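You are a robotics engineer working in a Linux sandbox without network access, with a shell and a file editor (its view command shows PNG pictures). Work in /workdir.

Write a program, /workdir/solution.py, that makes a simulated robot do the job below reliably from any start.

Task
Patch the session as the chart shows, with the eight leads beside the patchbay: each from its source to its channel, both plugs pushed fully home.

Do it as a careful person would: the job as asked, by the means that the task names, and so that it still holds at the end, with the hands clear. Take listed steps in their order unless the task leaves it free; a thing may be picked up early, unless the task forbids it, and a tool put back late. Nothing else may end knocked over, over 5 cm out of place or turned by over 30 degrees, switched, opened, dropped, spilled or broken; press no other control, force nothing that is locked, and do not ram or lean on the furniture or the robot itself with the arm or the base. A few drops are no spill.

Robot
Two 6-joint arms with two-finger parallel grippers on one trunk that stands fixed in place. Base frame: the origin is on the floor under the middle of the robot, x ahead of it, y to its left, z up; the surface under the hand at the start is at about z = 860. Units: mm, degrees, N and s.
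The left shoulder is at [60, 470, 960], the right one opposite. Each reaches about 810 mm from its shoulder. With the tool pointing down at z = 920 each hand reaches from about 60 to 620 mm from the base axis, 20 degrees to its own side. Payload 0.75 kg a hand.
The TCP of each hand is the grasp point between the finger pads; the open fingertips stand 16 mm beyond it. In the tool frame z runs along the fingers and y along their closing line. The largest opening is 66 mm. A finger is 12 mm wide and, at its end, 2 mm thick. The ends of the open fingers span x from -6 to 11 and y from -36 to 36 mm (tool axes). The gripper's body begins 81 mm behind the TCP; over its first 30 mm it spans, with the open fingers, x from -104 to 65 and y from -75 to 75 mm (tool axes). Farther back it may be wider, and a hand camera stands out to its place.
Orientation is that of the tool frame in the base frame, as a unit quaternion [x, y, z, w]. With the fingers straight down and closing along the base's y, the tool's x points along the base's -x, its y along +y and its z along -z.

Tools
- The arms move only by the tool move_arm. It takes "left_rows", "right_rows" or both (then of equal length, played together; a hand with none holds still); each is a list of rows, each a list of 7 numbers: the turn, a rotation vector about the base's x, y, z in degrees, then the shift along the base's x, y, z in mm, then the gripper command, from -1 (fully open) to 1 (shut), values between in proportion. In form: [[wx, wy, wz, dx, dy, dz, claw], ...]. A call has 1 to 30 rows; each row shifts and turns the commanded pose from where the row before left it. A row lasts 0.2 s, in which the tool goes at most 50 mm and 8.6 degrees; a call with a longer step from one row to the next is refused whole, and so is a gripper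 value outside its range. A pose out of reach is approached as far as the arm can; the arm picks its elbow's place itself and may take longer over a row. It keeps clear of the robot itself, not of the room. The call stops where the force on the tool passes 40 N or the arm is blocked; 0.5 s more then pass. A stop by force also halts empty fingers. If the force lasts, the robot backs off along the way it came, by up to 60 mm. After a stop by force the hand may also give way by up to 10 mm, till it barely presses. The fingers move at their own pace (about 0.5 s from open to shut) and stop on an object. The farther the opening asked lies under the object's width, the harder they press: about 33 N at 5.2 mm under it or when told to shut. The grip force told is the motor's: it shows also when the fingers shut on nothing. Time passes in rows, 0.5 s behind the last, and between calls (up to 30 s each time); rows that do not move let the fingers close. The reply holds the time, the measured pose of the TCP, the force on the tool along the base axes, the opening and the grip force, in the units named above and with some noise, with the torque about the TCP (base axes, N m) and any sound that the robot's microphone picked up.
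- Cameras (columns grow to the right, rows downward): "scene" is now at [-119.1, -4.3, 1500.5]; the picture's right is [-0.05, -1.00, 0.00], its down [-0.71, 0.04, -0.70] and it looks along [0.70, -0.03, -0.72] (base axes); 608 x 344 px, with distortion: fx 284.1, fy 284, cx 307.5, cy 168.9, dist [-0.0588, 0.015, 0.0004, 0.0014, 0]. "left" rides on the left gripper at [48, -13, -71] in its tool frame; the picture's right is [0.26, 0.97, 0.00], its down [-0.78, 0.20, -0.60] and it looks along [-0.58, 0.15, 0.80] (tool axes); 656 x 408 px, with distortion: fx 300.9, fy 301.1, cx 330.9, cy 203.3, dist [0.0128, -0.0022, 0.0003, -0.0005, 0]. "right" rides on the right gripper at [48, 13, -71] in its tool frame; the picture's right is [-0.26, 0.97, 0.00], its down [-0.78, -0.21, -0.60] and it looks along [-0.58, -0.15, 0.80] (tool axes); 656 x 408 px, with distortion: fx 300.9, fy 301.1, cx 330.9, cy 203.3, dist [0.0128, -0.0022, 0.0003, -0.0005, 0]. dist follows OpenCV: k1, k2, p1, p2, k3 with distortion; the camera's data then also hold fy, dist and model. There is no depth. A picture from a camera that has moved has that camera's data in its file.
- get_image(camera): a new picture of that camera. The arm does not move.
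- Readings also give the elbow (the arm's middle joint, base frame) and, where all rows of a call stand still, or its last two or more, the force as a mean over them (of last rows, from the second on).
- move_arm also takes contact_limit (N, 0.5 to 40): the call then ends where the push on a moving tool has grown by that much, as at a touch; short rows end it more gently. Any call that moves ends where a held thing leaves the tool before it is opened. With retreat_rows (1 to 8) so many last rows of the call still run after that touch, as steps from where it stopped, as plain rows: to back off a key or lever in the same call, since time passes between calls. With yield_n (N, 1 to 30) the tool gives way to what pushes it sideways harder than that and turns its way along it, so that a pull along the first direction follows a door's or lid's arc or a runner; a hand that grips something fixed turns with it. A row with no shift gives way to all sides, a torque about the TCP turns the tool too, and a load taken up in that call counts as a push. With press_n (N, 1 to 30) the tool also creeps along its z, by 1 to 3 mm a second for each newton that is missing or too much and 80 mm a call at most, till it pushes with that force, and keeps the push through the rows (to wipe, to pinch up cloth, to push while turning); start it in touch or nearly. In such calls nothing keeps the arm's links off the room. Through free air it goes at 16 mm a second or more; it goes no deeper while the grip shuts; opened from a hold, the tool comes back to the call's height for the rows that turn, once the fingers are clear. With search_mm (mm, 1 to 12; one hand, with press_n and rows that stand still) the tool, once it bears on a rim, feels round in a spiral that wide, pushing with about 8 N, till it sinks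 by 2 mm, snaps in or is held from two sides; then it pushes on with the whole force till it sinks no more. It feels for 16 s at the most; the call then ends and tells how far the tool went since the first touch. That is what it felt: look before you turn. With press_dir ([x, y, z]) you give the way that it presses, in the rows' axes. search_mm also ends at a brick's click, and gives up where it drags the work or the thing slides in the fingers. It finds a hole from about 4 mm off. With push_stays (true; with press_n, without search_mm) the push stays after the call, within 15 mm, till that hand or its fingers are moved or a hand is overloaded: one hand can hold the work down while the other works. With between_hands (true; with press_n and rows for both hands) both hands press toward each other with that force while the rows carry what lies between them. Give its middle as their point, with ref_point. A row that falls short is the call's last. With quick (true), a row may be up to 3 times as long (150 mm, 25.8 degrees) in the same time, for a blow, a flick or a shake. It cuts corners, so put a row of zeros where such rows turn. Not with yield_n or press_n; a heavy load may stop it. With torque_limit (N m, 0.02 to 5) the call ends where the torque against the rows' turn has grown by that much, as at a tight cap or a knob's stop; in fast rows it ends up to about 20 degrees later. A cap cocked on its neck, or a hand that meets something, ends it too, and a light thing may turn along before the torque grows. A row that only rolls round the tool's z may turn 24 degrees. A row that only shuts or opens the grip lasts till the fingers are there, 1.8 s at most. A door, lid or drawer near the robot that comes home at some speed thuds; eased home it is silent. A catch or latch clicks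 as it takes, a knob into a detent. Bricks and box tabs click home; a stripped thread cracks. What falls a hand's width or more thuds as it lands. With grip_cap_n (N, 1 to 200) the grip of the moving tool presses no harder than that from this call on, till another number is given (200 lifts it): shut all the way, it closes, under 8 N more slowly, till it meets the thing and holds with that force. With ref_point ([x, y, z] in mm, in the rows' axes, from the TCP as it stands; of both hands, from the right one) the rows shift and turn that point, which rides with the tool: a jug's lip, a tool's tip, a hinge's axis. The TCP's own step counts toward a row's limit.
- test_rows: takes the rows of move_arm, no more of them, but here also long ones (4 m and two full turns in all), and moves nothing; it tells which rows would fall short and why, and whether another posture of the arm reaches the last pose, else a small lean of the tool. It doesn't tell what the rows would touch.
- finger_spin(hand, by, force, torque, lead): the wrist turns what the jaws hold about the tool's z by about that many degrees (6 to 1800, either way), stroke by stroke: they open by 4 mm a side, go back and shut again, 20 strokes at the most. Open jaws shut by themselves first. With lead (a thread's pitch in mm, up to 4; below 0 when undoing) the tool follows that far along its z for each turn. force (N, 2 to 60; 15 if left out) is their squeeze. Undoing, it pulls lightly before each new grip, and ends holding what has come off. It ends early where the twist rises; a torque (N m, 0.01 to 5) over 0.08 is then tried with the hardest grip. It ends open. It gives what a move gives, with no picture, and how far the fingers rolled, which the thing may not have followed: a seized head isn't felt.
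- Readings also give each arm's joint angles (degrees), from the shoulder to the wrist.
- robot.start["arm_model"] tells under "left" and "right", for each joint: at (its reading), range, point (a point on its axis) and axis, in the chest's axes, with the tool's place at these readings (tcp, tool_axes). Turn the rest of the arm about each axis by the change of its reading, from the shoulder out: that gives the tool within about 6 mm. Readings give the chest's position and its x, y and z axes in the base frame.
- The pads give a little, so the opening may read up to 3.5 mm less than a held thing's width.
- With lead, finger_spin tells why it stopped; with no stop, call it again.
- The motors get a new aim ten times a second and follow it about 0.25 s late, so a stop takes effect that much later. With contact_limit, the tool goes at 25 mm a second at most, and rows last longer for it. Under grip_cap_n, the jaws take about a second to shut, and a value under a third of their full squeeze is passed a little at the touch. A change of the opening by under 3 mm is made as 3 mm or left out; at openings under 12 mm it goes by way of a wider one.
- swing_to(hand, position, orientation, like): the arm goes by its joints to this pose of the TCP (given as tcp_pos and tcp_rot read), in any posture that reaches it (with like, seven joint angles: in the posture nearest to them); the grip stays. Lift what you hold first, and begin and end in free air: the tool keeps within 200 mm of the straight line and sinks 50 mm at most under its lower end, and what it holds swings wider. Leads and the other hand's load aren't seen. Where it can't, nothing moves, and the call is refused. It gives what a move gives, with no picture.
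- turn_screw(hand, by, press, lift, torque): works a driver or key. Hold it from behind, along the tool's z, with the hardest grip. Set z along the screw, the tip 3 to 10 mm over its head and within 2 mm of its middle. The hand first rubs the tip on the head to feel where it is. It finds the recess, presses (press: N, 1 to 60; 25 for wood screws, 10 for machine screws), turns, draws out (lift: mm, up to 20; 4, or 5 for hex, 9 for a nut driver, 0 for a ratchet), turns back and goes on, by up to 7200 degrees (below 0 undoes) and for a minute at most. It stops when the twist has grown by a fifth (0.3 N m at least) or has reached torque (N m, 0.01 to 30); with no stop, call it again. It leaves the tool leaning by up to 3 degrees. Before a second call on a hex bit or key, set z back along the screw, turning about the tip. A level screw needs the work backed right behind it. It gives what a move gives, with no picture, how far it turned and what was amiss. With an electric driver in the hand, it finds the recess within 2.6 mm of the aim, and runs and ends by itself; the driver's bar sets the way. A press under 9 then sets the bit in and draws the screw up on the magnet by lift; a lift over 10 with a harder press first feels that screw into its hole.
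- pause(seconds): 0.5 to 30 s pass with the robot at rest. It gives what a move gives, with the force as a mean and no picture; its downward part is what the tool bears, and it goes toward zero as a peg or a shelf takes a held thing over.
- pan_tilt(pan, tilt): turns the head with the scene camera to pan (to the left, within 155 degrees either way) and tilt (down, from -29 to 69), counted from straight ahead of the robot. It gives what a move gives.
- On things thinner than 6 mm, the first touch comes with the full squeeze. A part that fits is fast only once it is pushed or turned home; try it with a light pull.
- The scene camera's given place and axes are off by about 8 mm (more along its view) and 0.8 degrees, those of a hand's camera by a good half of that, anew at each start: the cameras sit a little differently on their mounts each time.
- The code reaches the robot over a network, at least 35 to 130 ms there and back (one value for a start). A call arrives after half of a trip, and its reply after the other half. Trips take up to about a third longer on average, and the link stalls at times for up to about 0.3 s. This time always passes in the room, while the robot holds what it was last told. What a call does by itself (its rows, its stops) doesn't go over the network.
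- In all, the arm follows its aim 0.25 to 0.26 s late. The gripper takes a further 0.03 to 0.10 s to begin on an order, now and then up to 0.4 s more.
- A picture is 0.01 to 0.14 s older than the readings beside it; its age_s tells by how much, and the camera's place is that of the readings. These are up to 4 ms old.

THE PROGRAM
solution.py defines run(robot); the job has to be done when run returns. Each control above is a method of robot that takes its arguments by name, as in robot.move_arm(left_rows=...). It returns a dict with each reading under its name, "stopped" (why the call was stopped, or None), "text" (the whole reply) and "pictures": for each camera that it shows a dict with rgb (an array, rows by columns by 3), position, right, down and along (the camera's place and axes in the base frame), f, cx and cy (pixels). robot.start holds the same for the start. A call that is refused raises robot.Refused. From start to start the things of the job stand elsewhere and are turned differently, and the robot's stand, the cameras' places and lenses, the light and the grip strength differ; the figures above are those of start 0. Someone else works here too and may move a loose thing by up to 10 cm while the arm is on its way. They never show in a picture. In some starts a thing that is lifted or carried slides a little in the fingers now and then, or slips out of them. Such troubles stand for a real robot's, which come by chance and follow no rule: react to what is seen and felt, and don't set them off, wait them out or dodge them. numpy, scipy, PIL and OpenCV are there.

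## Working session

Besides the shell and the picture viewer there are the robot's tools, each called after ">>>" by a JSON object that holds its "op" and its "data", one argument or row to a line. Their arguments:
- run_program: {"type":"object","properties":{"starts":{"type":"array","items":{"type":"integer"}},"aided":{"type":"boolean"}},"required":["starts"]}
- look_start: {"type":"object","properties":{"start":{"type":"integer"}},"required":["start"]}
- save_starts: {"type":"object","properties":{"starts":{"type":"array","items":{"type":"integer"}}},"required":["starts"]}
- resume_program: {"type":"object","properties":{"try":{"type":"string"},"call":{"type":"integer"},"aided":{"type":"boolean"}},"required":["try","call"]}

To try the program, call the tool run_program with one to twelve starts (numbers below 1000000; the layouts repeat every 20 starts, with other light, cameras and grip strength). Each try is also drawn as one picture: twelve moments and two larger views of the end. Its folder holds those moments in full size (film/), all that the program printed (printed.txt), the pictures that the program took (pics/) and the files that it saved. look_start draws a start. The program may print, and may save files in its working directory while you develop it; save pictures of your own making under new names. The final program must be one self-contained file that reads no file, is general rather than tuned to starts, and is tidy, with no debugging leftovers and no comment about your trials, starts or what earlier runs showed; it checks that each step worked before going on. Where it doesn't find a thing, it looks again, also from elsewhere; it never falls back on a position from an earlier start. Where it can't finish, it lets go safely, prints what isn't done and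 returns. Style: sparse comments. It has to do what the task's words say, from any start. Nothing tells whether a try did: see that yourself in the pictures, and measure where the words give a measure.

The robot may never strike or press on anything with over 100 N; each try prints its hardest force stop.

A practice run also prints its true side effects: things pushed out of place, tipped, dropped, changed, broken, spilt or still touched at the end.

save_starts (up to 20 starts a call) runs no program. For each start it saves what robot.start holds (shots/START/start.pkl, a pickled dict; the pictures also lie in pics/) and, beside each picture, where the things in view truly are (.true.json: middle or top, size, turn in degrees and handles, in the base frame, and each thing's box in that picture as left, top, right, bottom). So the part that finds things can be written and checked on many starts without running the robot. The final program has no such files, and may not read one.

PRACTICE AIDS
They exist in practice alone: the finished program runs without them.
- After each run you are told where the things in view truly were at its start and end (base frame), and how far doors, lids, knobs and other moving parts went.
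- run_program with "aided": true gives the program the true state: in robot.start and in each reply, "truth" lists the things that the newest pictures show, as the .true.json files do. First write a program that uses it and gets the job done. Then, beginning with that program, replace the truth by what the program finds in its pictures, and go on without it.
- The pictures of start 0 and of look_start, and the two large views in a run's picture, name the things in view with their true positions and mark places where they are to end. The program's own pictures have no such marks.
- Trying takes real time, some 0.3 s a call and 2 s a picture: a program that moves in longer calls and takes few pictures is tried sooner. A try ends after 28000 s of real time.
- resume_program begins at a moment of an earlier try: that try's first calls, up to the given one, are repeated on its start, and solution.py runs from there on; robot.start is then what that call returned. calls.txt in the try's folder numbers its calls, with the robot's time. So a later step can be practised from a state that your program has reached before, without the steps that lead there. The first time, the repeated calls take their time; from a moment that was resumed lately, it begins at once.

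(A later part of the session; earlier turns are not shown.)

```bash
cd /workdir && cat src/p6_job.py
```

```text
class Job:
    def __init__(self, robot):
        self.robot = robot
        self.hands = {1: Hand(robot, "left"), -1: Hand(robot, "right")}
        self.loose = {colour: [] for colour in CHART}
        self.seated, self.proud, self.reach, self.sides = {}, {}, {}, {}
        self.caught, self.fast, self.stalls = set(), set(), dict.fromkeys(JACKS, 0)
        self.raked = {key: [] for key in JACKS}
        self.bay, self.setbacks = None, 0

    def standing(self, colour):
        return [key for key in self.seated if self.seated[key] == colour]

    def done(self, colour):
        return all(self.seated.get(key) == colour and not self.proud[key] for key in goals_of(colour))

    def anchor(self, colour, but=None):
        return next((jack(*key) for key in self.standing(colour) if key != but), None)

    def disturb(self, colour, but=None, more=()):
        """From here on, the places of the lead's loose plugs are mere guesses."""
        places = [*more, *(plug.middle for plug in self.loose[colour] if plug is not but)]
        self.loose[colour] = [Plug(np.r_[place[:2], floor_at(place) + RADIUS], -EX, 0.0) for place in places]

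    def clearance(self, place, axes, gap, but=None):
        """Distance of the hand from what it could hit, for one pose or many. The fingertips may slide along a wall."""
        points = place[..., None, :] + hand_points(gap) @ np.swapaxes(axes, -1, -2)
        rods = [(jack(*key), jack(*key) + UP * (height + self.proud[key]), radius)
                for key in self.seated if key is not but for height, radius in ((28, RADIUS), (58 if self.proud[key] > 5 else 42, 4))]
        for plug in sum(self.loose.values(), []):
            if plug is not but and np.linalg.norm(place - plug.middle, axis=-1).min() < 120:
                rods += [(plug.middle - 10 * plug.axis, plug.middle + 15 * plug.axis, RADIUS), (plug.middle, tip_of(plug), 2)]
        wanted = but.middle if isinstance(but, Plug) else np.zeros(3)
        front, back = wanted[0] + 2 * RADIUS if hangs(wanted) else -np.inf, max(200, wanted[0] + 80)
        rooms = np.min([outside_fixtures(points, front, back)] + [outside_rod(points, *rod) for rod in rods], 0)
        return (rooms + np.interp(hand_points(gap)[:, 2], (-30, 4), (0, 6))).min(-1)

    def liked(self):
        """A turn of the hand that differs from try to try, so that what failed isn't just repeated."""
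        return (0, 30, -30)[self.setbacks % 3]

    def nearest_hand(self, spot):
        return min(self.hands.values(), key=lambda hand: np.linalg.norm(hand.shoulder() - spot) - hand.side * spot[1])

    def use(self, hand):
        """Takes the other hand out of the way."""
        other = self.hands[-hand.side]
        if other.side * other.pose()[0][1] < 290:
            self.rest(other)
        return hand

    def rest(self, hand):
        hand.rise(150)
        hand.go(hand.within_reach(np.array([-50, hand.side * 350, 170]), upright(hand.side * 140)), pace=48)

    def scene(self):
        return View(self.robot.get_image(camera="scene")["pictures"]["scene"])

    def bay_has_moved(self):
        if self.bay is None:
            return True
        view, (origin, yaw, _) = self.scene(), self.bay
        note("log", "bay", *find_bay(view), find_bay(view, origin, [yaw], (12, 12))[2])  #DEV
        return find_bay(view)[2] > max(find_bay(view, origin, [yaw - 2, yaw, yaw + 2], (12, 12))[2] + 0.1, 0.4)

    def look(self, hand):
        view = hand.look()
        if hand.marks < 6 and self.bay_has_moved():
            raise Trouble("the patchbay has moved")
        return view

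    def set_out(self):
        """Finds the patchbay, sets each hand's readings right by it, and looks for the leads."""
        for hand in self.hands.values():
            hand.rise(150)
            hand.go((hand.shoulder() + about_z(-15 * hand.side) @ [210, 0, 150], upright(180)), gap=OPEN)
        for pan in (25, -25, 0, 0):
            bay = find_bay(self.scene())
            note("log", "bay", *bay)  #DEV
            if bay[2] > 0.28:
                break
            self.robot.pan_tilt(pan=pan, tilt=48)
        else:
            raise Trouble("the patchbay is not to be seen")
        self.loose = {colour: [] for colour in CHART}
        for hand in self.hands.values():
            hand.expect_bay(*bay[:2])
            self.calibrate(hand)
            self.look_over(hand)
        for colour in CHART:
            self.sides.setdefault(colour, -400 if sum(np.sign(list(self.sides.values()))) > 0 else 400)
        for key in JACKS:
            self.reach[key] = {side for side, hand in self.hands.items()
                               if self.stance(hand, key, gripped(GRIP_ANGLE - 2), swings=np.zeros(1)) is not None}
        self.bay = bay

    def look_over(self, hand):
        """Looks for the leads on a hand's side of the patchbay, and looks further while fewer than half have shown there."""
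        for count, (x, distance) in enumerate(((-8, 275), (10, 430), (-70, 280), (85, 280), (85, 420))):
            if count < 2 or sum(y * hand.side > 0 for y in self.sides.values()) < len(CHART) / 2:
                self.survey(hand, np.array([x, hand.side * distance, -43]), CHART)
            for colour, plugs in self.loose.items():
                if plugs:
                    self.sides[colour] = np.mean([plug.middle[1] for plug in plugs])

    def calibrate(self, hand):
        views = [hand.snap()]
        for bearing in (180, 150, 210):
            hand.go(hand.within_reach(np.array([-30, hand.side * 300, 140]), upright(bearing, -15)))
            views.append(hand.snap())
            shift = mount_shift([view.at(hand.mount.place, hand.mount.axes) for view in views], hand.gap)
            note("log", "mount", shift)  #DEV
            if shift is not None:
                hand.mount_shift = shift
                break
        for distance, height, bearing in ((160, 135, 80), (130, 170, 100), (190, 150, 60)):
            hand.go(hand.within_reach(np.array([-20, hand.side * distance, height]), upright(hand.side * bearing, -10)))
            view = hand.look(anew=True)
            if hand.marks:
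                hand.white = hand.white + white_of(view)
                return
        raise Trouble("a hand's camera doesn't find the patchbay")

    def survey(self, hand, spot, colours, bearing=180):
        options = []
        for swing, lean in product(range(-30, 31, 30), (25, 15)) if hangs(spot) else product(range(-120, 121, 30), (-15, 5)):
            axes = upright(bearing + swing, lean)
            place = spot - axes @ [-24, 0, 125 if hangs(spot) else 150]
            options.append((abs(swing - self.liked()) / 30 + (lean > 0) + max(25 - self.clearance(place, axes, OPEN), 0), place, axes))
        for _, place, axes in sorted(options, key=lambda option: option[0]):
            if hand.joints_for(place, axes) is not None:
                hand.go(*hand.over_cords(place, axes), (place, axes), gap=OPEN, pace=48)
                return self.sight(hand.look(), colours, spot, 230)
        return []

    def sight(self, view, colours, around, within):
        """Notes the loose plugs that a view shows, and returns them."""
        def is_standing(plug, colour):
            ray = unit(plug.middle - view.place)
            return any(outside_rod(plug.middle, jack(*key), jack(*key) + UP * TIP, 10) < 0 or self.seated[key] == colour
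                       and np.linalg.norm(np.cross(self.expected(key).middle - view.place, ray)) < 13 for key in self.seated)

        def confirmed(plug, colour):
            alike = [old.quality for old in self.loose[colour] if np.linalg.norm(plug.middle - old.middle) < 14 and plug.axis @ old.axis > 0.9]
            return plug._replace(quality=max([plug.quality] + alike))

        seen = []
        for colour in colours:
            fresh = [confirmed(plug, colour) for plug in loose_plugs(view, colour, around, within)]
            fresh = [plug for plug in fresh if plug.quality > SURE and not is_standing(plug, colour)]
            note("plugs", view, colour, fresh)  #DEV
            old = [plug for plug in self.loose[colour]
                   if all(np.linalg.norm(plug.middle - new.middle) > 18 for new in fresh)]
            self.loose[colour] = (fresh + old)[:2 - len(self.standing(colour))]
            seen += [plug for plug in self.loose[colour] if any(plug is new for new in fresh)]
        return seen

    def find(self, colour):
        """The loose plugs of a lead, the one to be taken first ahead. Where it has been handled, they are looked for anew."""
        known, standing = self.loose[colour], self.standing(colour)
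        if sum(plug.quality > SURE for plug in known) < 2:
            guess = max((plug.middle for plug in known), key=lambda middle: abs(middle[1]), default=np.array([0, self.sides[colour], -43]))
            for key in standing:
                away = (guess - jack(*key)) * [1, 1, 0]
                guess = guess - unit(away + 1e-6) * max(np.linalg.norm(away) - 210, 0)
            spots = [np.array([x, y, RADIUS + floor_at([x, y])]) for x in (-60, 100) for y in range(-480, 481, 120) if x < 0 or abs(y) > 200]
            spots = [spot for spot in spots if all(np.linalg.norm(spot - jack(*key)) < 280 for key in standing)]
            spots = [guess] + sorted(spots, key=lambda spot: np.linalg.norm(spot - guess))
            edge = [np.array([-115, jack(*key)[1] + np.sign(guess[1]) * aside, -110]) for key in standing for aside in (60, -90)]
            spots = spots[:2] + edge[:1] + spots[2:3] + edge[1:] + spots[3:] * bool(self.setbacks or not standing)
            for spot in spots:
                hand = self.use(self.nearest_hand(spot))
                if self.survey(hand, spot, [colour], hand.side * (180 if hangs(spot) else 120)):
                    break
            self.loose[colour] = [plug for plug in self.loose[colour] if plug.quality > SURE]
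        cramped = any(abs(plug.middle[1]) < 240 for plug in self.loose[colour])
        return sorted(self.loose[colour], key=lambda plug: abs(plug.middle[1]), reverse=not cramped)

    def grasp(self, hand, plug):
        """The tool's pose and opening for a loose plug, chosen to keep clear of what is around it, or None."""
        level, options = unit(np.cross(plug.axis + 1e-3 * EX, UP)), []
        level = unit(np.cross(np.cross(plug.axis, level), plug.axis))
        for angle, roll, skew in product((28, 40, 55, 65, 73, 81, 90, 100, 108), range(-180, 180, 10), (0, -12, 12)):
            axes = tool_axes(plug.axis, turn(plug.axis * np.radians(roll)) @ level, angle)
            slant = np.degrees(np.arccos(np.clip(-axes[2, 2], -1, 1)))
            if slant < 50:
                cost = 0.06 * angle + 1.5 * (angle > 30) + (slant / 25) ** 2 + 4 * abs(axes[2, 1]) + 0.2 * abs(skew)
                options.append((cost, axes @ about_z(skew)))
        if not options:
            return None
        costs, axes = (np.array(part) for part in zip(*options))
        costs, choices = costs + min(self.setbacks, 3) * np.sin(axes[:, :2, 0] @ about_z(100 * self.setbacks)[0, :2] * 3), []
        for gap in (30, 22):
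            corners = plug.middle + (hand_points(gap)[:8] - PAD) @ axes.swapaxes(1, 2)
            short = np.clip((floor_at(plug.middle) - corners[..., 2]).max(1), 0, 0 if hangs(plug.middle) else None) / -axes[:, 2, 2]
            places = plug.middle - axes @ PAD - axes[..., 2] * short[:, None]
            room = np.min([self.clearance(places - axes[..., 2] * back, axes, gap, plug) for back in (0, 12, 30, 55)], 0)
            total = costs + 0.3 * (30 - gap) + np.clip(10 - room, 0, None) + 0.5 * short + 3 * np.clip(short - 4, 0, None)
            choices += [choice for choice in zip(total, room, places, axes, [gap] * len(axes)) if choice[1] > 5.5 - 0.8 * self.setbacks]
        for cost, room, place, axes, gap in sorted(choices, key=lambda choice: choice[0])[:300]:
            if all(hand.joints_for(place - axes[:, 2] * back, axes) is not None for back in (0, 30, 55)):
                note("log", "grasp", cost, room, gap, np.degrees(np.arccos(np.clip([axes[:, 2] @ plug.axis, -axes[2, 2]], -1, 1))))  #DEV
                return place, axes, gap
        return None

    def pick(self, hand, colour, plug, grasp):
        for _ in range(2):
            place, axes, gap = grasp
            hover = hand.within_reach(place - axes[:, 2] * 55 + axes[:, 0] * 20 * (axes[:, 0] @ plug.axis) ** 2, axes)
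            wide = next((wide for wide in (OPEN, 50) if self.clearance(*hover, wide, plug) > 8), 36)
            above = hand.within_reach(np.r_[hover[0][:2], max(hover[0][2] + 40, 85)], axes)
            hand.go(*hand.over_cords(*above), above, hover, gap=wide)
            seen = self.sight(hand.look(), [colour], plug.middle, 70)
            if not seen:
                self.disturb(colour)
                raise Trouble("a plug is not where it was")
            before, plug = plug, min(seen, key=lambda other: np.linalg.norm(other.middle - plug.middle))
            grasp = self.grasp(hand, plug)
            if grasp is None:
                raise Trouble("a plug can't be gripped where it lies")
            if np.linalg.norm(plug.middle - before.middle) < 25 and np.linalg.norm(turn_of(grasp[1] @ axes.T)) < 0.45:
                break
        place, axes, gap = grasp
        self.disturb(colour, but=plug)
        hand.go(*[(place - axes[:, 2] * back, axes) for back in (50, 42, 28, 22, 14)], gap=gap, pace=14)
        hand.settle(place - UP, axes, matter=(1, 1, 0))
        hand.grip(0)
        hand.hold(plug, self.anchor(colour), self.setbacks < 4)
        place, axes = hand.pose()
        rises = (20, max(40, (40 if floor_at(plug.middle) else 85) - place[2]))
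        hand.ease(*[hand.within_reach(place + unit(UP - axes[:, 2]) * rise, axes) for rise in rises], touching=True)
        self.inspect(hand, colour, 4, 8)

    def rake(self, hand, plug):
        """Draws a plug that leaves the fingers no room into the open, with the shut fingertips. Tells whether it could."""
        shaft = np.r_[(plug.middle + plug.axis * (COLLAR + 8))[:2], floor_at(plug.middle) + 2.5]
        away = unit(np.cross(plug.axis + 1e-3 * EX, UP))
        away *= np.sign(away @ (plug.middle - EX * 120))
        stroke = away * np.clip((shaft[0] + 85) / max(-away[0], 0.01), 12, 34)
        bearings = sorted(heading(away) + np.array([90, -90]), key=lambda bearing: abs(wrap(bearing - hand.inward(shaft))))
        for behind, tilt, bearing in product((11, 8, 6, 4), (18, 28), bearings):
            axes = turn(np.cross(UP, away) * np.radians(tilt)) @ upright(bearing)
            start = shaft - away * behind - axes @ FINGERTIP
            places = start + np.array([UP * 110, UP * 45, UP * 14, 0 * UP, stroke, stroke + UP * 50])
            rooms = [self.clearance(place, axes, 0, plug) for place in places]
            if min(rooms[:4]) > 6.5 and min(rooms) > 0 and all(hand.joints_for(place, axes) is not None for place in places):
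                break
        else:
< truncated lines 251-521 >
...push=-11 if self.proud[key] < 8 else -3, touching=True)
        hand.go((place + UP * 20, axes), pace=6, push=-3, touching=True)
        if hand.force[2] < -16:
            hand.go((place, axes), pace=5, push=22 * (key in self.caught), touching=True)
            hand.go(hand.pose(), touching=True)
            if key in self.caught:
                self.proud[key] = max(self.proud[key], DOUBTED)
                self.fast.add(key)
            hand.let_go()
            raise Trouble("a plug doesn't come out")
        hand.heard = heard
        self.caught.discard(key)
        del self.seated[key]
        hand.ease(hand.within_reach(place + UP * 44, axes), touching=True)

    def raking(self, hand, key, side):
        """How the fingertips best pass on both sides of a plug toward a side: their way, the tool's axes, and its place
        when they stand at the jack. None if there is no room."""
        options, liked = [], (0, 25, -25)[len(self.raked[key]) % 3]
        for aside, flip, lean in product(range(-45, 46, 15), (0, 180), range(-24, 25, 8)):
            way, axes = about_z(side + aside) @ EX, upright(side + aside + flip, lean)
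            tilt = -axes[:, 2] @ way
            foot = jack(*key) - axes @ FINGERTIP + UP * 5.5 * abs(tilt)
            room = self.clearance(foot + np.outer((-9, 0, 10), way), axes, 17, key).min()
            cost = ((aside - liked) / 35) ** 2 + (4 * (tilt - 0.2)) ** 2 + 0.6 * max(3 - room, 0)
            options.append((cost + abs(wrap(heading(axes[:, 0]) - hand.inward(foot))) / 180, way, axes, foot))
        for cost, way, axes, foot in sorted(options, key=lambda option: option[0]):
            if all(hand.joints_for(foot + way * far + UP * z, axes) is not None for far, z in ((-9, 0), (10, 0), (-22, 78), (22, 78))):
                note("log", "raking", cost, side, heading(way), "bearing", heading(axes[:, 0]), "tilt", np.degrees(-axes[:, 2] @ way))  #DEV
                return way, axes, foot
        return None

    def unpinch(self, hand, key):
        """Frees a cord that is caught under a plug's collar. Tells whether there was one.

        The plug is eased up, the fingertips slide down beside it and rake the cord out, which then springs above the collar."""
        socket, views = jack(*key), []
        for bearing in hand.inward(socket) + np.array([-40, 40]):
            views.append(self.take_bearings(hand, socket - upright(bearing, 10) @ [-10, 0, 115], bearing))
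        scores = cord_under(views, socket, set(self.seated.values()))
        note("log", "   under", SIDES[scores.argmax()], scores.max(), (scores * 10).round().astype(int))  #DEV
        if scores.max() < 0.25 and self.stalls[key] < 3:
            return False
        for side in self.raked[key]:
            scores = scores - 0.1 * np.clip(np.cos(np.radians(SIDES - side)) * 3, 0, 1)
        plan = self.raking(hand, key, SIDES[scores.argmax()])
        self.raked[key].append(SIDES[scores.argmax()])
        if plan is None:
            return False
        way, axes, foot = plan

        def at(far, z):
            return foot + way * far + UP * z, axes

        first = max((22, -22)[::(-1) ** self.stalls[key]], key=lambda far: min(self.clearance(*at(far, 45), 28, key), 3))
        hand.go(hand.within_reach(*at(first, 105)), at(first, 78), gap=28)
        self.look(hand)
        hand.go(at(first, 48), at(0.3 * first, 30), pace=16)
        hand.settle(*at(0, 18))
        hand.look()  #DEV
        hand.grip(0)
        if hand.holds():
            hand.loosen()
            self.caught.discard(key)
            foot = foot + np.cross(UP, way) * ((hand.pose()[0] - foot) @ np.cross(UP, way))
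        hand.grip(17)
        hand.go(at(0, 8), at(-9, 8), at(-9, 0.5), at(-9, 0.5), pace=6, touching=True)
        hand.look()  #DEV
        height = (hand.pose()[0] - foot)[2]
        note("log", "   tips at", height)  #DEV
        hand.go(at(-8, height), at(11, height), at(11, height), pace=6, touching=True)
        hand.look()  #DEV
        hand.go(at(11, 26), pace=8, touching=True)
        hand.look()  #DEV
        hand.let_go()
        return True

    def press(self, colour):
        """Pushes a standing plug home: the fingers shut on its boot and bear on its body. One that jams is taken out."""
        def cost(pair):
            key, hand = pair
            return not self.stalls[key], np.linalg.norm((hand.shoulder() if self.stalls[key] else hand.pose()[0]) - jack(*key))

        keys = [key for key in self.standing(colour) if self.proud[key] and key in goals_of(colour)]
        key, hand = min(((key, self.hands[side]) for key in keys for side in self.reach[key]), key=cost)
        self.use(hand)
        unpinched = self.stalls[key] and 1.8 < self.proud[key] < 7 and self.unpinch(hand, key)
        plug, axes = self.hover(hand, key)
        if not self.proud[key]:
            return hand.withdraw()
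        self.close_at(hand, key, plug, plug.middle - axes @ BEYOND + UP * 4, axes)
        if hand.gap < 1:
            raise Trouble("the fingers missed the plug")
        note("log", "closed at", hand.pose()[0] + hand.pose()[1] @ BEYOND - plug.middle, "gap", hand.gap)  #DEV
        shove = self.stalls[key] and not unpinched or self.stalls[key] > 2
        self.bear_down(hand, key, jack(*key) + UP * COLLAR - axes @ BEYOND, axes, shove)
        if self.proud[key] and self.stalls[key] > 1:
            if self.proud[key] > 7 or self.stalls[key] % 6 == 0:
                self.pull(hand, key)
            raise Trouble("the plug doesn't go home")

    def bear_down(self, hand, key, home, axes, shove=False):
        """Rocks a plug down, harder each time, till it snaps home or stalls. Where it jams, the aim moves against the side load.

        It is gauged again with the fingers open, since a cord under its collar gives way to the push."""
        snaps, push, aside, rock = hand.heard.count("snap"), 16, np.zeros(3), 1.5
        for _ in range(8):
            aim, before = home + aside + UP * max(hand.pose()[0][2] - home[2] - 10, -3), self.proud[key]
            try:
                hand.go(*[(aim + rock * step, axes) for step in (EX, EY, -EX, -EY, 0)], pace=10, push=push, touching=True)
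                felt, whole = hand.force[2], np.linalg.norm(hand.force)
            except Trouble:
                felt = whole = 43
            view, off, snapped = hand.look(), hand.pose()[0] - home, hand.heard.count("snap") > snaps
            if snapped:
                self.caught.add(key)
            self.proud[key] = 0 if key in self.caught else max(off[2] + 2, 2)
            self.gauge(view, key, 1.2 if push > 24 and not snapped else 2.2, 0.3 if snapped else 0.2)
            note("log", "   pushed", off, round(push), round(felt), snapped, self.proud[key], aside[:2])  #DEV
            firm = felt > 30 or felt > 24 and whole > 34
            if snapped or off[2] < -9 or push > 40 or firm and self.proud[key] < (1 if shove else 7):
                break
            if self.proud[key] > max(before - 2, 7) and push != 16:
                aside, rock = np.clip(aside - 1.2 * off * [1, 1, 0], -5, 5), min(rock + 1, 4)
            push = 50 if firm and self.proud[key] < 7 else min(push + np.clip(min(33 - felt, 36 - whole), -10, 7), 37)
        if firm and self.proud[key] < 0.8:
            self.caught.add(key)
            self.proud[key] = 0
        hand.go(hand.pose(), touching=True)
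        hand.held = None
        hand.grip(24)
        self.gauge(hand.look(), key, 2.4, 0.3)
        self.stalls[key] += self.proud[key] > 0
        hand.withdraw()

    def tow(self, colour):
        """Takes the lead's standing plug out again, so that the loose one can be laid in the open."""
        key = self.standing(colour)[0]
        self.pull(self.use(min((self.hands[side] for side in self.reach[key]), key=lambda hand: -hand.side * self.sides[colour])), key)

    def place(self, hand, colour):
        """Sets the held plug into the next jack of the lead's route."""
        goal = GRIP_ANGLE - 8
        while way := route(colour, hand.side, self.seated, self.reach, hand.barred)[1]:
            note("log", "route", way)  #DEV
            key, angle = way[len(self.standing(colour))][0], hand_angle(hand.held)
            if ANGLES[0] < angle < ANGLES[1]:
                bearing = self.stance(hand, key, hand.held, hand.anchor)
                if bearing is not None:
                    return self.insert(hand, colour, key, bearing)
                hand.barred.add(key)
            elif ANGLES[1] <= angle < 118 and goal > 5 and self.straighten(hand, colour, key, goal):
                goal -= 6
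            else:
                break
        self.lay_down(hand, colour)
        raise Trouble("the plug has to be gripped anew")

    def shift(self, colour):
        """Takes a plug that stands in a spare jack on to its goal."""
        standing, goals, moves = self.standing(colour), goals_of(colour), []
        for key, (goal, other_goal) in product(standing, (goals, goals[::-1])):
            if key not in goals and goal not in self.seated and self.reach[key] & self.reach[goal]:
                other = next((other for other in standing if other != key), other_goal)
                cost = winding([(key, goal), (other, other_goal)]) + 3 * max(np.linalg.norm(jack(*goal) - jack(*other)) - SPAN, 0)
                moves.append((cost + 300 * (not self.reach[other] & self.reach[other_goal]), key, goal))
        if not moves:
            raise Trouble("a goal is taken or out of reach")
        _, key, goal = min(moves)
        hand = self.use(min((self.hands[side] for side in self.reach[key] & self.reach[goal]),
                            key=lambda hand: np.linalg.norm(hand.shoulder() - jack(*goal))))
        self.pull(hand, key)
        bearing = self.stance(hand, goal, hand.held, hand.anchor)
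        if bearing is None:
            self.reach[goal] = self.reach[goal] - {hand.side} or {-hand.side}
            raise Trouble("a jack is out of reach")
        self.insert(hand, colour, goal, bearing, regripped=True)

    def advance(self, colour):
        """Moves one plug of the lead a stage on."""
        standing = self.standing(colour)
        for hand in self.hands.values():
            if hand.held:
                return self.place(hand, colour)
        stalled = any(self.proud[key] and 0 < self.stalls[key] < 4 for key in standing if key in goals_of(colour))
        if stalled or set(standing) == set(goals_of(colour)):
            return self.press(colour)
        if len(standing) == 2:
            return self.shift(colour)
        plugs = self.find(colour)
        for plug in plugs:
            hand = self.nearest_hand(plug.middle)
            if route(colour, hand.side, self.seated, self.reach)[1] is None:
                return self.tow(colour) if set(standing) & set(goals_of(colour)) else self.shift(colour)
            grasp = self.grasp(hand, plug)
            if grasp:
                return self.pick(self.use(hand), colour, plug, grasp)
        if self.setbacks < 7 and any(self.rake(self.nearest_hand(plug.middle), plug) for plug in plugs if not hangs(plug.middle)):
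            self.setbacks += 1
            return self.disturb(colour)
        if not standing or standing[0] in self.fast or standing[0] in self.caught and not self.setbacks:
            self.disturb(colour)
            raise Trouble("no plug of the lead can be gripped")
        self.tow(colour)

    def recover(self, colour, snagged):
        """Gets the hands clear after a step that failed. Where the patchbay may have moved, it has to be found anew."""
        for hand in self.hands.values():
            with suppress(Trouble):
                if hand.held and not hand.holds():
                    hand.held = None
                    self.disturb(colour, more=[hand.pose()[0]])
                if hand.gap < 20:
                    hand.grip(0 if hand.held else 26, grip_cap_n=200)
                if not snagged:
                    hand.rise(90)
        if snagged or self.bay_has_moved():
            self.empty_hands(colour)
            self.bay = None

    def empty_hands(self, colour):
        for hand in self.hands.values():
            if hand.held:
                with suppress(Trouble):
                    self.lay_down(hand, colour)
            if hand.gap < 20:
                hand.held = None
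                hand.grip(26, grip_cap_n=200)

    def patch(self, colour):
        self.setbacks = 0
        for _ in range(24):
            if self.done(colour) or self.setbacks > 9:
                break
            try:
                if self.bay is None:
                    self.set_out()
                self.advance(colour)
            except Trouble as trouble:
                note("log", "TROUBLE", trouble)  #DEV
                self.setbacks += 1
                self.recover(colour, isinstance(trouble, Snag))
            note("point", colour, self.proud and {key[0][0] + str(key[1]): self.seated[key][:2] + str(round(self.proud[key])) for key in self.seated})  #DEV
        self.empty_hands(colour)

    def review(self):
        """Looks the patchbay over. If a plug was heard to come out, those that can't be seen are put down for another push."""
        unsure = {key for key in self.seated if not self.proud[key]}
        for y in (114, 38, -38, -114):
            place = np.array([-95, y, 105])
            hand = self.use(self.nearest_hand(place))
            pose = hand.within_reach(place, upright(180, 10))
            hand.go(*hand.over_cords(*pose), pose, gap=OPEN, pace=48)
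            view = hand.look()
            unsure -= {key for key in unsure if abs(jack(*key)[1] - y) < 100 and self.gauge(view, key, 2.6, 0.3).quality}
        note("log", "unsure", unsure)  #DEV
        for hand in self.hands.values():
            if "pop" in hand.heard:
                self.proud.update(dict.fromkeys(unsure, DOUBTED))
            hand.heard = ""

    def work(self):
        self.set_out()
        order = working_order(self.sides, self.reach)
        note("log", "order", order, {side: "".join(key[0][0] + str(key[1]) for key in JACKS if side in self.reach[key]) for side in (1, -1)})  #DEV
        note("point", "start")  #DEV
        self.patch_all(order)

    def patch_all(self, order):
        for lap in range(3):
            for colour in order:
                if not self.done(colour):
                    if self.bay_has_moved():
                        self.bay = None
                    self.patch(colour)
            with suppress(Trouble):
                self.review()
            if all(map(self.done, order)):
                break


def run(robot):
    job = Job(robot)
    try:
        job.work()
    except Trouble as trouble:
        print("Stopped:", trouble)
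    for hand in job.hands.values():
        with suppress(Trouble):
            job.rest(hand)
    left = [colour for colour in CHART if not job.done(colour)]
    print("Not patched: " + ", ".join(left) if left else "All eight leads are patched.")
```

```bash
cd /workdir && sed -n 250,525p src/p6_job.py
```

```text
        else:
            return False
        note("log", "RAKE", behind, tilt, bearing, np.array(rooms))  #DEV
        above, near, over, down, end, clear = [(place, axes) for place in places]
        self.use(hand).go(*hand.over_cords(*above), above, near, gap=0)
        hand.look()
        hand.settle(*over)
        hand.go(down, down, end, end, clear, pace=12)
        return True

    def inspect(self, hand, colour, slide, swing):
        """Measures anew how the plug sits in the fingers, if need be with the hand turned aside. Returns the view."""
        for aside in (25, -50, 25):
            if not hand.holds():
                raise Trouble("the plug has slipped out")
            seen = hand.look()
            view = seen.within(*hand.pose())
            held = held_plug(view, colour, hand.held, slide, swing)
            sure = held.quality > (0.2 if np.linalg.norm(tip_of(held) - tip_of(hand.held)) < 1.5 * slide else 0.33)
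            if held.quality < 0.4:
                other = max((held_plug(view, colour, gripped(angle), 7, 20) for angle in (-20, 20, 60, 100)), key=lambda plug: plug.quality)
                if other.quality > max(held.quality + 0.04, 0.33):
                    held, sure = other, True
            note("held", hand, view, colour, held)  #DEV
            if sure:
                hand.held = held
                return seen
            place, axes = hand.pose()
            hand.go(hand.within_reach(place + UP * 12, about_z(aside) @ axes))
        self.lay_down(hand, colour)
        raise Trouble("the plug can't be seen in the fingers")

    def lay_down(self, hand, colour):
        """Puts the held plug on the desk beside the patchbay, or as near to there as its cord allows."""
        spot, axes = np.array([20, hand.side * 235, 45]), upright(hand.side * 120, -10)
        for key in self.standing(colour):
            if np.linalg.norm((spot - jack(*key))[:2]) > SPAN + 20:
                spot, axes = np.array([-90, jack(*key)[1] + hand.side * 100, 45]), upright(hand.side * 90)
        with suppress(Snag):
            if hand.anchor is None:
                self.dangle(hand, colour, hand.side * 120, 40)
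            hand.ease(*hand.over_panel(spot, axes), hand.within_reach(spot, axes))
        place, axes = hand.pose()
        lowest = floor_at(hand.tip()) + RADIUS + max(-(axes @ tip_of(hand.held))[2], 15)
        places = [np.r_[place[:2], height] for height in np.arange(lowest, place[2], 8)]
        place = next((low for low in places if self.clearance(low, axes, 24) > 2), place)
        hand.go(hand.within_reach(place, axes))
        hand.grip(24, grip_cap_n=200)
        hand.held = None
        self.disturb(colour, more=[place])
        hand.withdraw()

    def straighten(self, hand, colour, key, goal):
        """Swings the plug toward the line of the fingers, by its tip against a side of the patchbay. Tells whether it could."""
        held, anchors, options = hand.held, [jack(*key) + UP * 50 for key in self.standing(colour)], []
        leans = {max(hand_angle(held) + dip - 90, 0): dip for dip in (0, 10, 20, 30)}
        for (x, y, bearing), z, lean in product(wall_spots(), (-32, -22), leans):
            poses = pivoting(held, np.array([x, y, z]), bearing, lean, goal)
            place, axes = poses[0]
            room = self.clearance(*map(np.array, zip(*poses)), 12).min()
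            boot = place + axes @ (held.middle + held.axis * (BOOT - 12))
            stretch = max((np.linalg.norm(boot - anchor) for anchor in anchors), default=0)
            cost = ((30 - leans[lean]) / 12) ** 2 + 0.6 * max(7 - room, 0) + 0.08 * (z + 32) + 0.5 * (bearing % 90 > 0)
            cost += np.linalg.norm(place - hand.pose()[0]) / 100 + np.linalg.norm(place - jack(*key)) / 200
            cost += (max(stretch - 220, 0) / 8 if anchors else -x / 40) + 1.5 * (abs(bearing) < 45)
            if room > -1 and stretch < 250:
                options.append((cost, poses, about_z(bearing) @ -EX))
        choices = []
        for cost, poses, out in sorted(options, key=lambda option: option[0]):
            if choices and cost > min(choice[0] for choice in choices):
                break
            (place, axes), (last, last_axes) = poses[0], poses[-1]
            before = [(place + out * 22 + UP * 60, axes), (place + out * 20 + UP * 10, axes), (place + out * 18, axes)]
            after = [(last, last_axes), (last, last_axes), (last + out * 12 + UP * 5, last_axes), (last + out * 14 + UP * 45, last_axes)]
            if all(hand.joints_for(*pose) is not None for pose in before[:1] + poses[::3] + after[-1:]):
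                coil = hand.wound + hand.winding(hand.path([*hand.over_panel(*before[0]), before[0]], 100))
                choices.append((cost + max(abs(coil) - 195, 0) / 8, before, poses, after))
        if not choices:
            return False
        _, before, poses, after = min(choices, key=lambda choice: choice[0])
        note("log", "pivot", _, len(choices), 0, poses[0][0] + poses[0][1] @ tip_of(held), goal)  #DEV
        hand.ease(*hand.over_panel(*before[0]), *before)
        hand.go(*poses, pace=10, grip_cap_n=10)
        hand.held = gripped(goal + 7, held.middle)
        hand.go(*after[:-1], touching=True, pace=25, grip_cap_n=200)
        hand.ease(after[-1])
        self.inspect(hand, colour, 4, 12)
        return True

    def stance(self, hand, key, held, anchor=None, swings=np.arange(-60, 61, 10)):
        """The bearing from which the hand holds a plug upright in a jack, clear of the plugs around it, or None."""
        target, sweeps = jack(*key), 0 * swings
        bearings = hand.inward(target) + swings
        if hand.held and hand.anchor is not None:
            coils, sweeps = hand.winding_to(target, swings)
        else:
            anchor = np.array([15, hand.side * 230, 0]) if anchor is None else anchor
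            coils = wrap(wound(anchor, target, upright(hand.inward(target))) - swings)
        rooms = np.array([self.clearance(*poised(held, bearing, target - UP * HOME_DEPTH), 24, key) for bearing in bearings])
        costs = 0.05 * np.abs(swings - self.liked()) + np.clip(10 - rooms, 0, None)
        costs += 0.07 * np.clip(np.abs(coils) - 125, 0, None) + 0.01 * np.abs(sweeps)
        for bearing in bearings[np.argsort(costs)]:
            if all(hand.joints_for(*poised(held, bearing, target + UP * z)) is not None for z in (25, -36)):
                return bearing
        return None

    def dangle(self, hand, colour, bearing, farther=0):
        """Lifts a lead clear of the desk by its held plug, then lets the other plug down beside the patchbay."""
        others = [hand.side * plug.middle[1] - 30 for other in CHART if other != colour for plug in self.loose[other]]
        out = np.clip(min([y for y in others if y > 0], default=np.inf), 245, 285) + farther
        top, (place, axes) = np.array([0.6 * self.liked(), hand.side * out, DANGLE_HEIGHT]), hand.pose()
        lifted = top - axes @ tip_of(hand.held)
        poses = [(np.r_[place[:2], lifted[2]], axes)] * bool(floor_at(place) == 0) + [(lifted, axes)]
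        poses += [poised(hand.held, bearing, tip) for tip in (top, top - [0, hand.side * 25, 60])]
        self.sides[colour], self.loose[colour] = top[1], []
        self.disturb(colour, more=[top - [0, hand.side * 50, 0]])
        hand.ease(*[hand.within_reach(*pose) for pose in poses])

    def detour(self, hand, target, bearing):
        """Points on the way to a jack that keep the cord from winding round the hand."""
        if hand.anchor is None:
            return []
        first, sweep = heading(hand.pose()[0] - hand.anchor), hand.winding_to(target, bearing - hand.inward(target))[1]
        note("log", "wound", hand.wound, *hand.winding_to(target, bearing - hand.inward(target)), "swing", bearing - hand.inward(target))  #DEV
        shares = np.linspace(0, 1, int(abs(sweep) / 75) + 2)[1:-1] if abs(sweep) > 130 else []
        return [hand.anchor + about_z(first + sweep * share) @ EX * 58 for share in shares]

    def carry(self, hand, colour, target, bearing):
        """Takes the held plug to just over a jack, no higher than the plugs on the way ask."""
        if hand.anchor is None:
            self.dangle(hand, colour, bearing)
        here, way = hand.tip(), self.detour(hand, target, bearing)
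        crowded = any(outside_rod(jack(*key), here * [1, 1, 0], target * [1, 1, 0] + 1e-3, 55) < 0 for key in self.seated)
        high = bool(crowded and np.linalg.norm((here - target)[:2]) > 15 or way and self.seated)
        place, axes = hand.pose()
        height = hand.headroom(target) if high else 25
        poses = [(place + UP * (height - 10 - here[2]), axes)] * bool(here[2] < height - 15)
        tips = [np.r_[point[:2], 75] for point in way] + [target + UP * height] * high + [target + UP * 24]
        poses += [poised(hand.held, bearing, tip) for tip in tips]
        hand.ease(*[hand.within_reach(*pose) for pose in poses])

    def insert(self, hand, colour, key, bearing, regripped=False):
        """Sets the held plug into a jack. In its goal it is pushed home at once, unless the cord may have been drawn round it."""
        target, is_goal = jack(*key), key in goals_of(colour)

        def at(z, aside=0):
            return poised(hand.held, bearing, target + aside + UP * z)

        self.carry(hand, colour, target, bearing)
        views = [self.inspect(hand, colour, 3, 6)]
        if not hand.marks:
            self.take_bearings(hand, at(65)[0], bearing)
            hand.go(at(24))
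            views = []
        note("log", "   now wound", hand.wound)  #DEV
        if not ANGLES[0] < hand_angle(hand.held) < ANGLES[1] + 5:
            raise Trouble("the plug sits askew in the fingers")
        self.enter(hand, colour, key, at, views)
        self.seated[key], self.proud[key] = colour, max(HOME_DEPTH + hand.tip()[2], 5)
        if is_goal and not (regripped or self.stalls[key] or abs(hand.wound) > 115):
            self.bear_down(hand, key, *at(-HOME_DEPTH))
        else:
            hand.go(hand.pose(), touching=True)
            hand.let_go()

    def leeway(self, hand, at, step):
        """As much of a step aside from a jack as there is room for."""
        for share in (1, 0.8, 0.6, 0.4):
            part = step * share * min(1, 21 / max(abs(step[1]), 1))
            if self.clearance(*at(1, part), 12) > 4 and all(hand.joints_for(*at(z, part)) is not None for z in (1, 9)):
                return part
        return 0 * step

    def enter(self, hand, colour, key, at, views):
        """Feeds the plug into the jack by sight, short of the catch. Cords beside its goal are swept off first."""
        target, sweep, before = jack(*key), key in goals_of(colour), np.zeros(3)
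        hand.go(at(9), pace=10)
        for count in range(12):
            views.append(self.look(hand))
            held = held_plug(views[-1].within(*hand.pose()), colour, hand.held, 2, 4)
            note("log", "   refit", tip_of(held) - tip_of(hand.held), held.quality, hand.marks)  #DEV
            if held.quality > 0.33 and np.linalg.norm(tip_of(held) - tip_of(hand.held)) > 1.8:
                hand.held = held
            off = hand.tip() - target
            note("tip", hand, colour, key)  #DEV
            if off[2] < -4 and np.linalg.norm(off[:2]) < 4:
                return hand.go(at(-PARKED_DEPTH), pace=5, push=7, touching=True)
            self.mind_tether(hand, target, off, before)
            cord = self.cord_in_the_way(views, target, colour) if sweep else None
            near = np.linalg.norm(off[:2]) < 1.6 + 0.1 * count + 1.2 * (off[2] < -2 < before[2])
            views, before, sweep = [], off, False
            if cord:
                start, end = (self.leeway(hand, at, cord[0] * far) for far in (min(cord[1] - 10, -4), 26))
                hand.go(at(7, start), at(1, start), at(1, end), at(9, end), at(9), pace=8)
            elif off[2] > 6 or not near:
                hand.go(at(3.5), pace=10, touching=off[2] < 1)
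            else:
                hand.go(at(-9), pace=7)
        raise Trouble("the plug doesn't enter")

    def mind_tether(self, hand, target, off, before):
        """Gives in where the plug is held back the same way twice running, and bars the jacks that are as far."""
        if min(np.linalg.norm(off[:2]), np.linalg.norm(before[:2])) > 4.5 and unit(off[:2]) @ unit(before[:2]) > 0.7:
            back, (place, axes) = unit(off * [1, 1, 0]), hand.pose()
            hand.barred |= {key for key in JACKS if (jack(*key) - target) @ back < 20}
            hand.go(hand.within_reach(place + back * 20 + UP * 15, axes), touching=True)
            raise Trouble("the plug is held back")

    def cord_in_the_way(self, views, target, colour):
        """The way from a jack to a cord that would get under the plug's collar, and its distance, or None."""
        cords = [cord_beside(view, target, {colour, *self.seated.values()}) for view in views]
        note("log", "   cords", [(round(cord[0], 2), round(heading(cord[1])), float(cord[2])) for cord in cords])  #DEV
        cords = [cord for cord in cords if cord[0] > 0.45 and cord[2] < 8]
        return max(cords, key=lambda cord: cord[0])[1:] if cords else None

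    def expected(self, key):
        return Plug(jack(*key) + UP * (COLLAR + self.proud[key]), -UP, 0.0)

    def gauge(self, view, key, tolerance=2.2, sure=0.25):
        """The plug in a jack as a view shows it, or else as it was left. Notes how far it stands proud."""
        plug = standing_plug(view, self.seated[key], jack(*key))
        note("standing", view, self.seated[key], key, plug)  #DEV
        height = plug.middle[2] - SEATED_HEIGHT
        if plug.quality < sure:
            return self.expected(key)
        self.proud[key] = 0 if key in self.caught and height < tolerance else max(height, DOUBTED)
        return plug

    def take_bearings(self, hand, place, bearing):
        """Sets the hand's readings right by a steep view of the panel, and returns it."""
        pose = hand.within_reach(place, upright(bearing, 10))
        if hand.held:
            hand.ease(pose)
        else:
            hand.go(*hand.over_cords(*pose), pose, gap=OPEN, pace=48)
        view = hand.look()
        return view if hand.marks >= 8 else hand.look(anew=True)

    def hover(self, hand, key):
        """Brings the open fingers over a standing plug. Returns the plug and the tool's axes for it."""
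        held = gripped(GRIP_ANGLE, PAD)
        bearing = self.stance(hand, key, held, self.anchor(self.seated[key], key))
        if bearing is None:
            self.reach[key] = self.reach[key] - {hand.side} or {-hand.side}
            raise Trouble("a jack is out of reach")
        place, axes = poised(held, bearing, jack(*key) - UP * PARKED_DEPTH)
        near = hand.within_reach(place - axes[:, 2] * 50, axes)
        if np.linalg.norm(hand.pose()[0] - near[0]) > 55 or hand.marks < 8 or self.setbacks:
            self.take_bearings(hand, jack(*key) * EY - upright(bearing, 10) @ [-10, 0, 140], bearing)
        hand.go(near, gap=28, pace=48)
        return self.gauge(self.look(hand), key), axes

    def close_at(self, hand, key, plug, place, axes):
        hand.go((place - axes[:, 2] * 22, axes), (place - axes[:, 2] * 12, axes), gap=28, pace=14)
        hand.settle(place, axes)
        hand.grip(0)
        if hand.gap < 4 and not plug.quality:
            self.caught.discard(key)
            self.disturb(self.seated.pop(key), more=[plug.middle])
            raise Trouble("a plug has left its jack")

    def pull(self, hand, key):
        """Takes a plug out of the jack in which it stands."""
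        plug, axes = self.hover(hand, key)
        self.close_at(hand, key, plug, plug.middle - axes @ PAD, axes)
        hand.hold(plug, self.anchor(self.seated[key], key), self.setbacks < 3)
        self.draw_out(hand, key)

    def draw_out(self, hand, key):
        """Draws the held plug straight up out of its jack. One that holds so fast as to lift the patchbay is left there."""
        (place, axes), heard = hand.pose(), hand.heard
        hand.go((place + UP * 9, axes), pace=4, push=-11 if self.proud[key] < 8 else -3, touching=True)
        hand.go((place + UP * 20, axes), pace=6, push=-3, touching=True)
        if hand.force[2] < -16:
            hand.go((place, axes), pace=5, push=22 * (key in self.caught), touching=True)
            hand.go(hand.pose(), touching=True)
```

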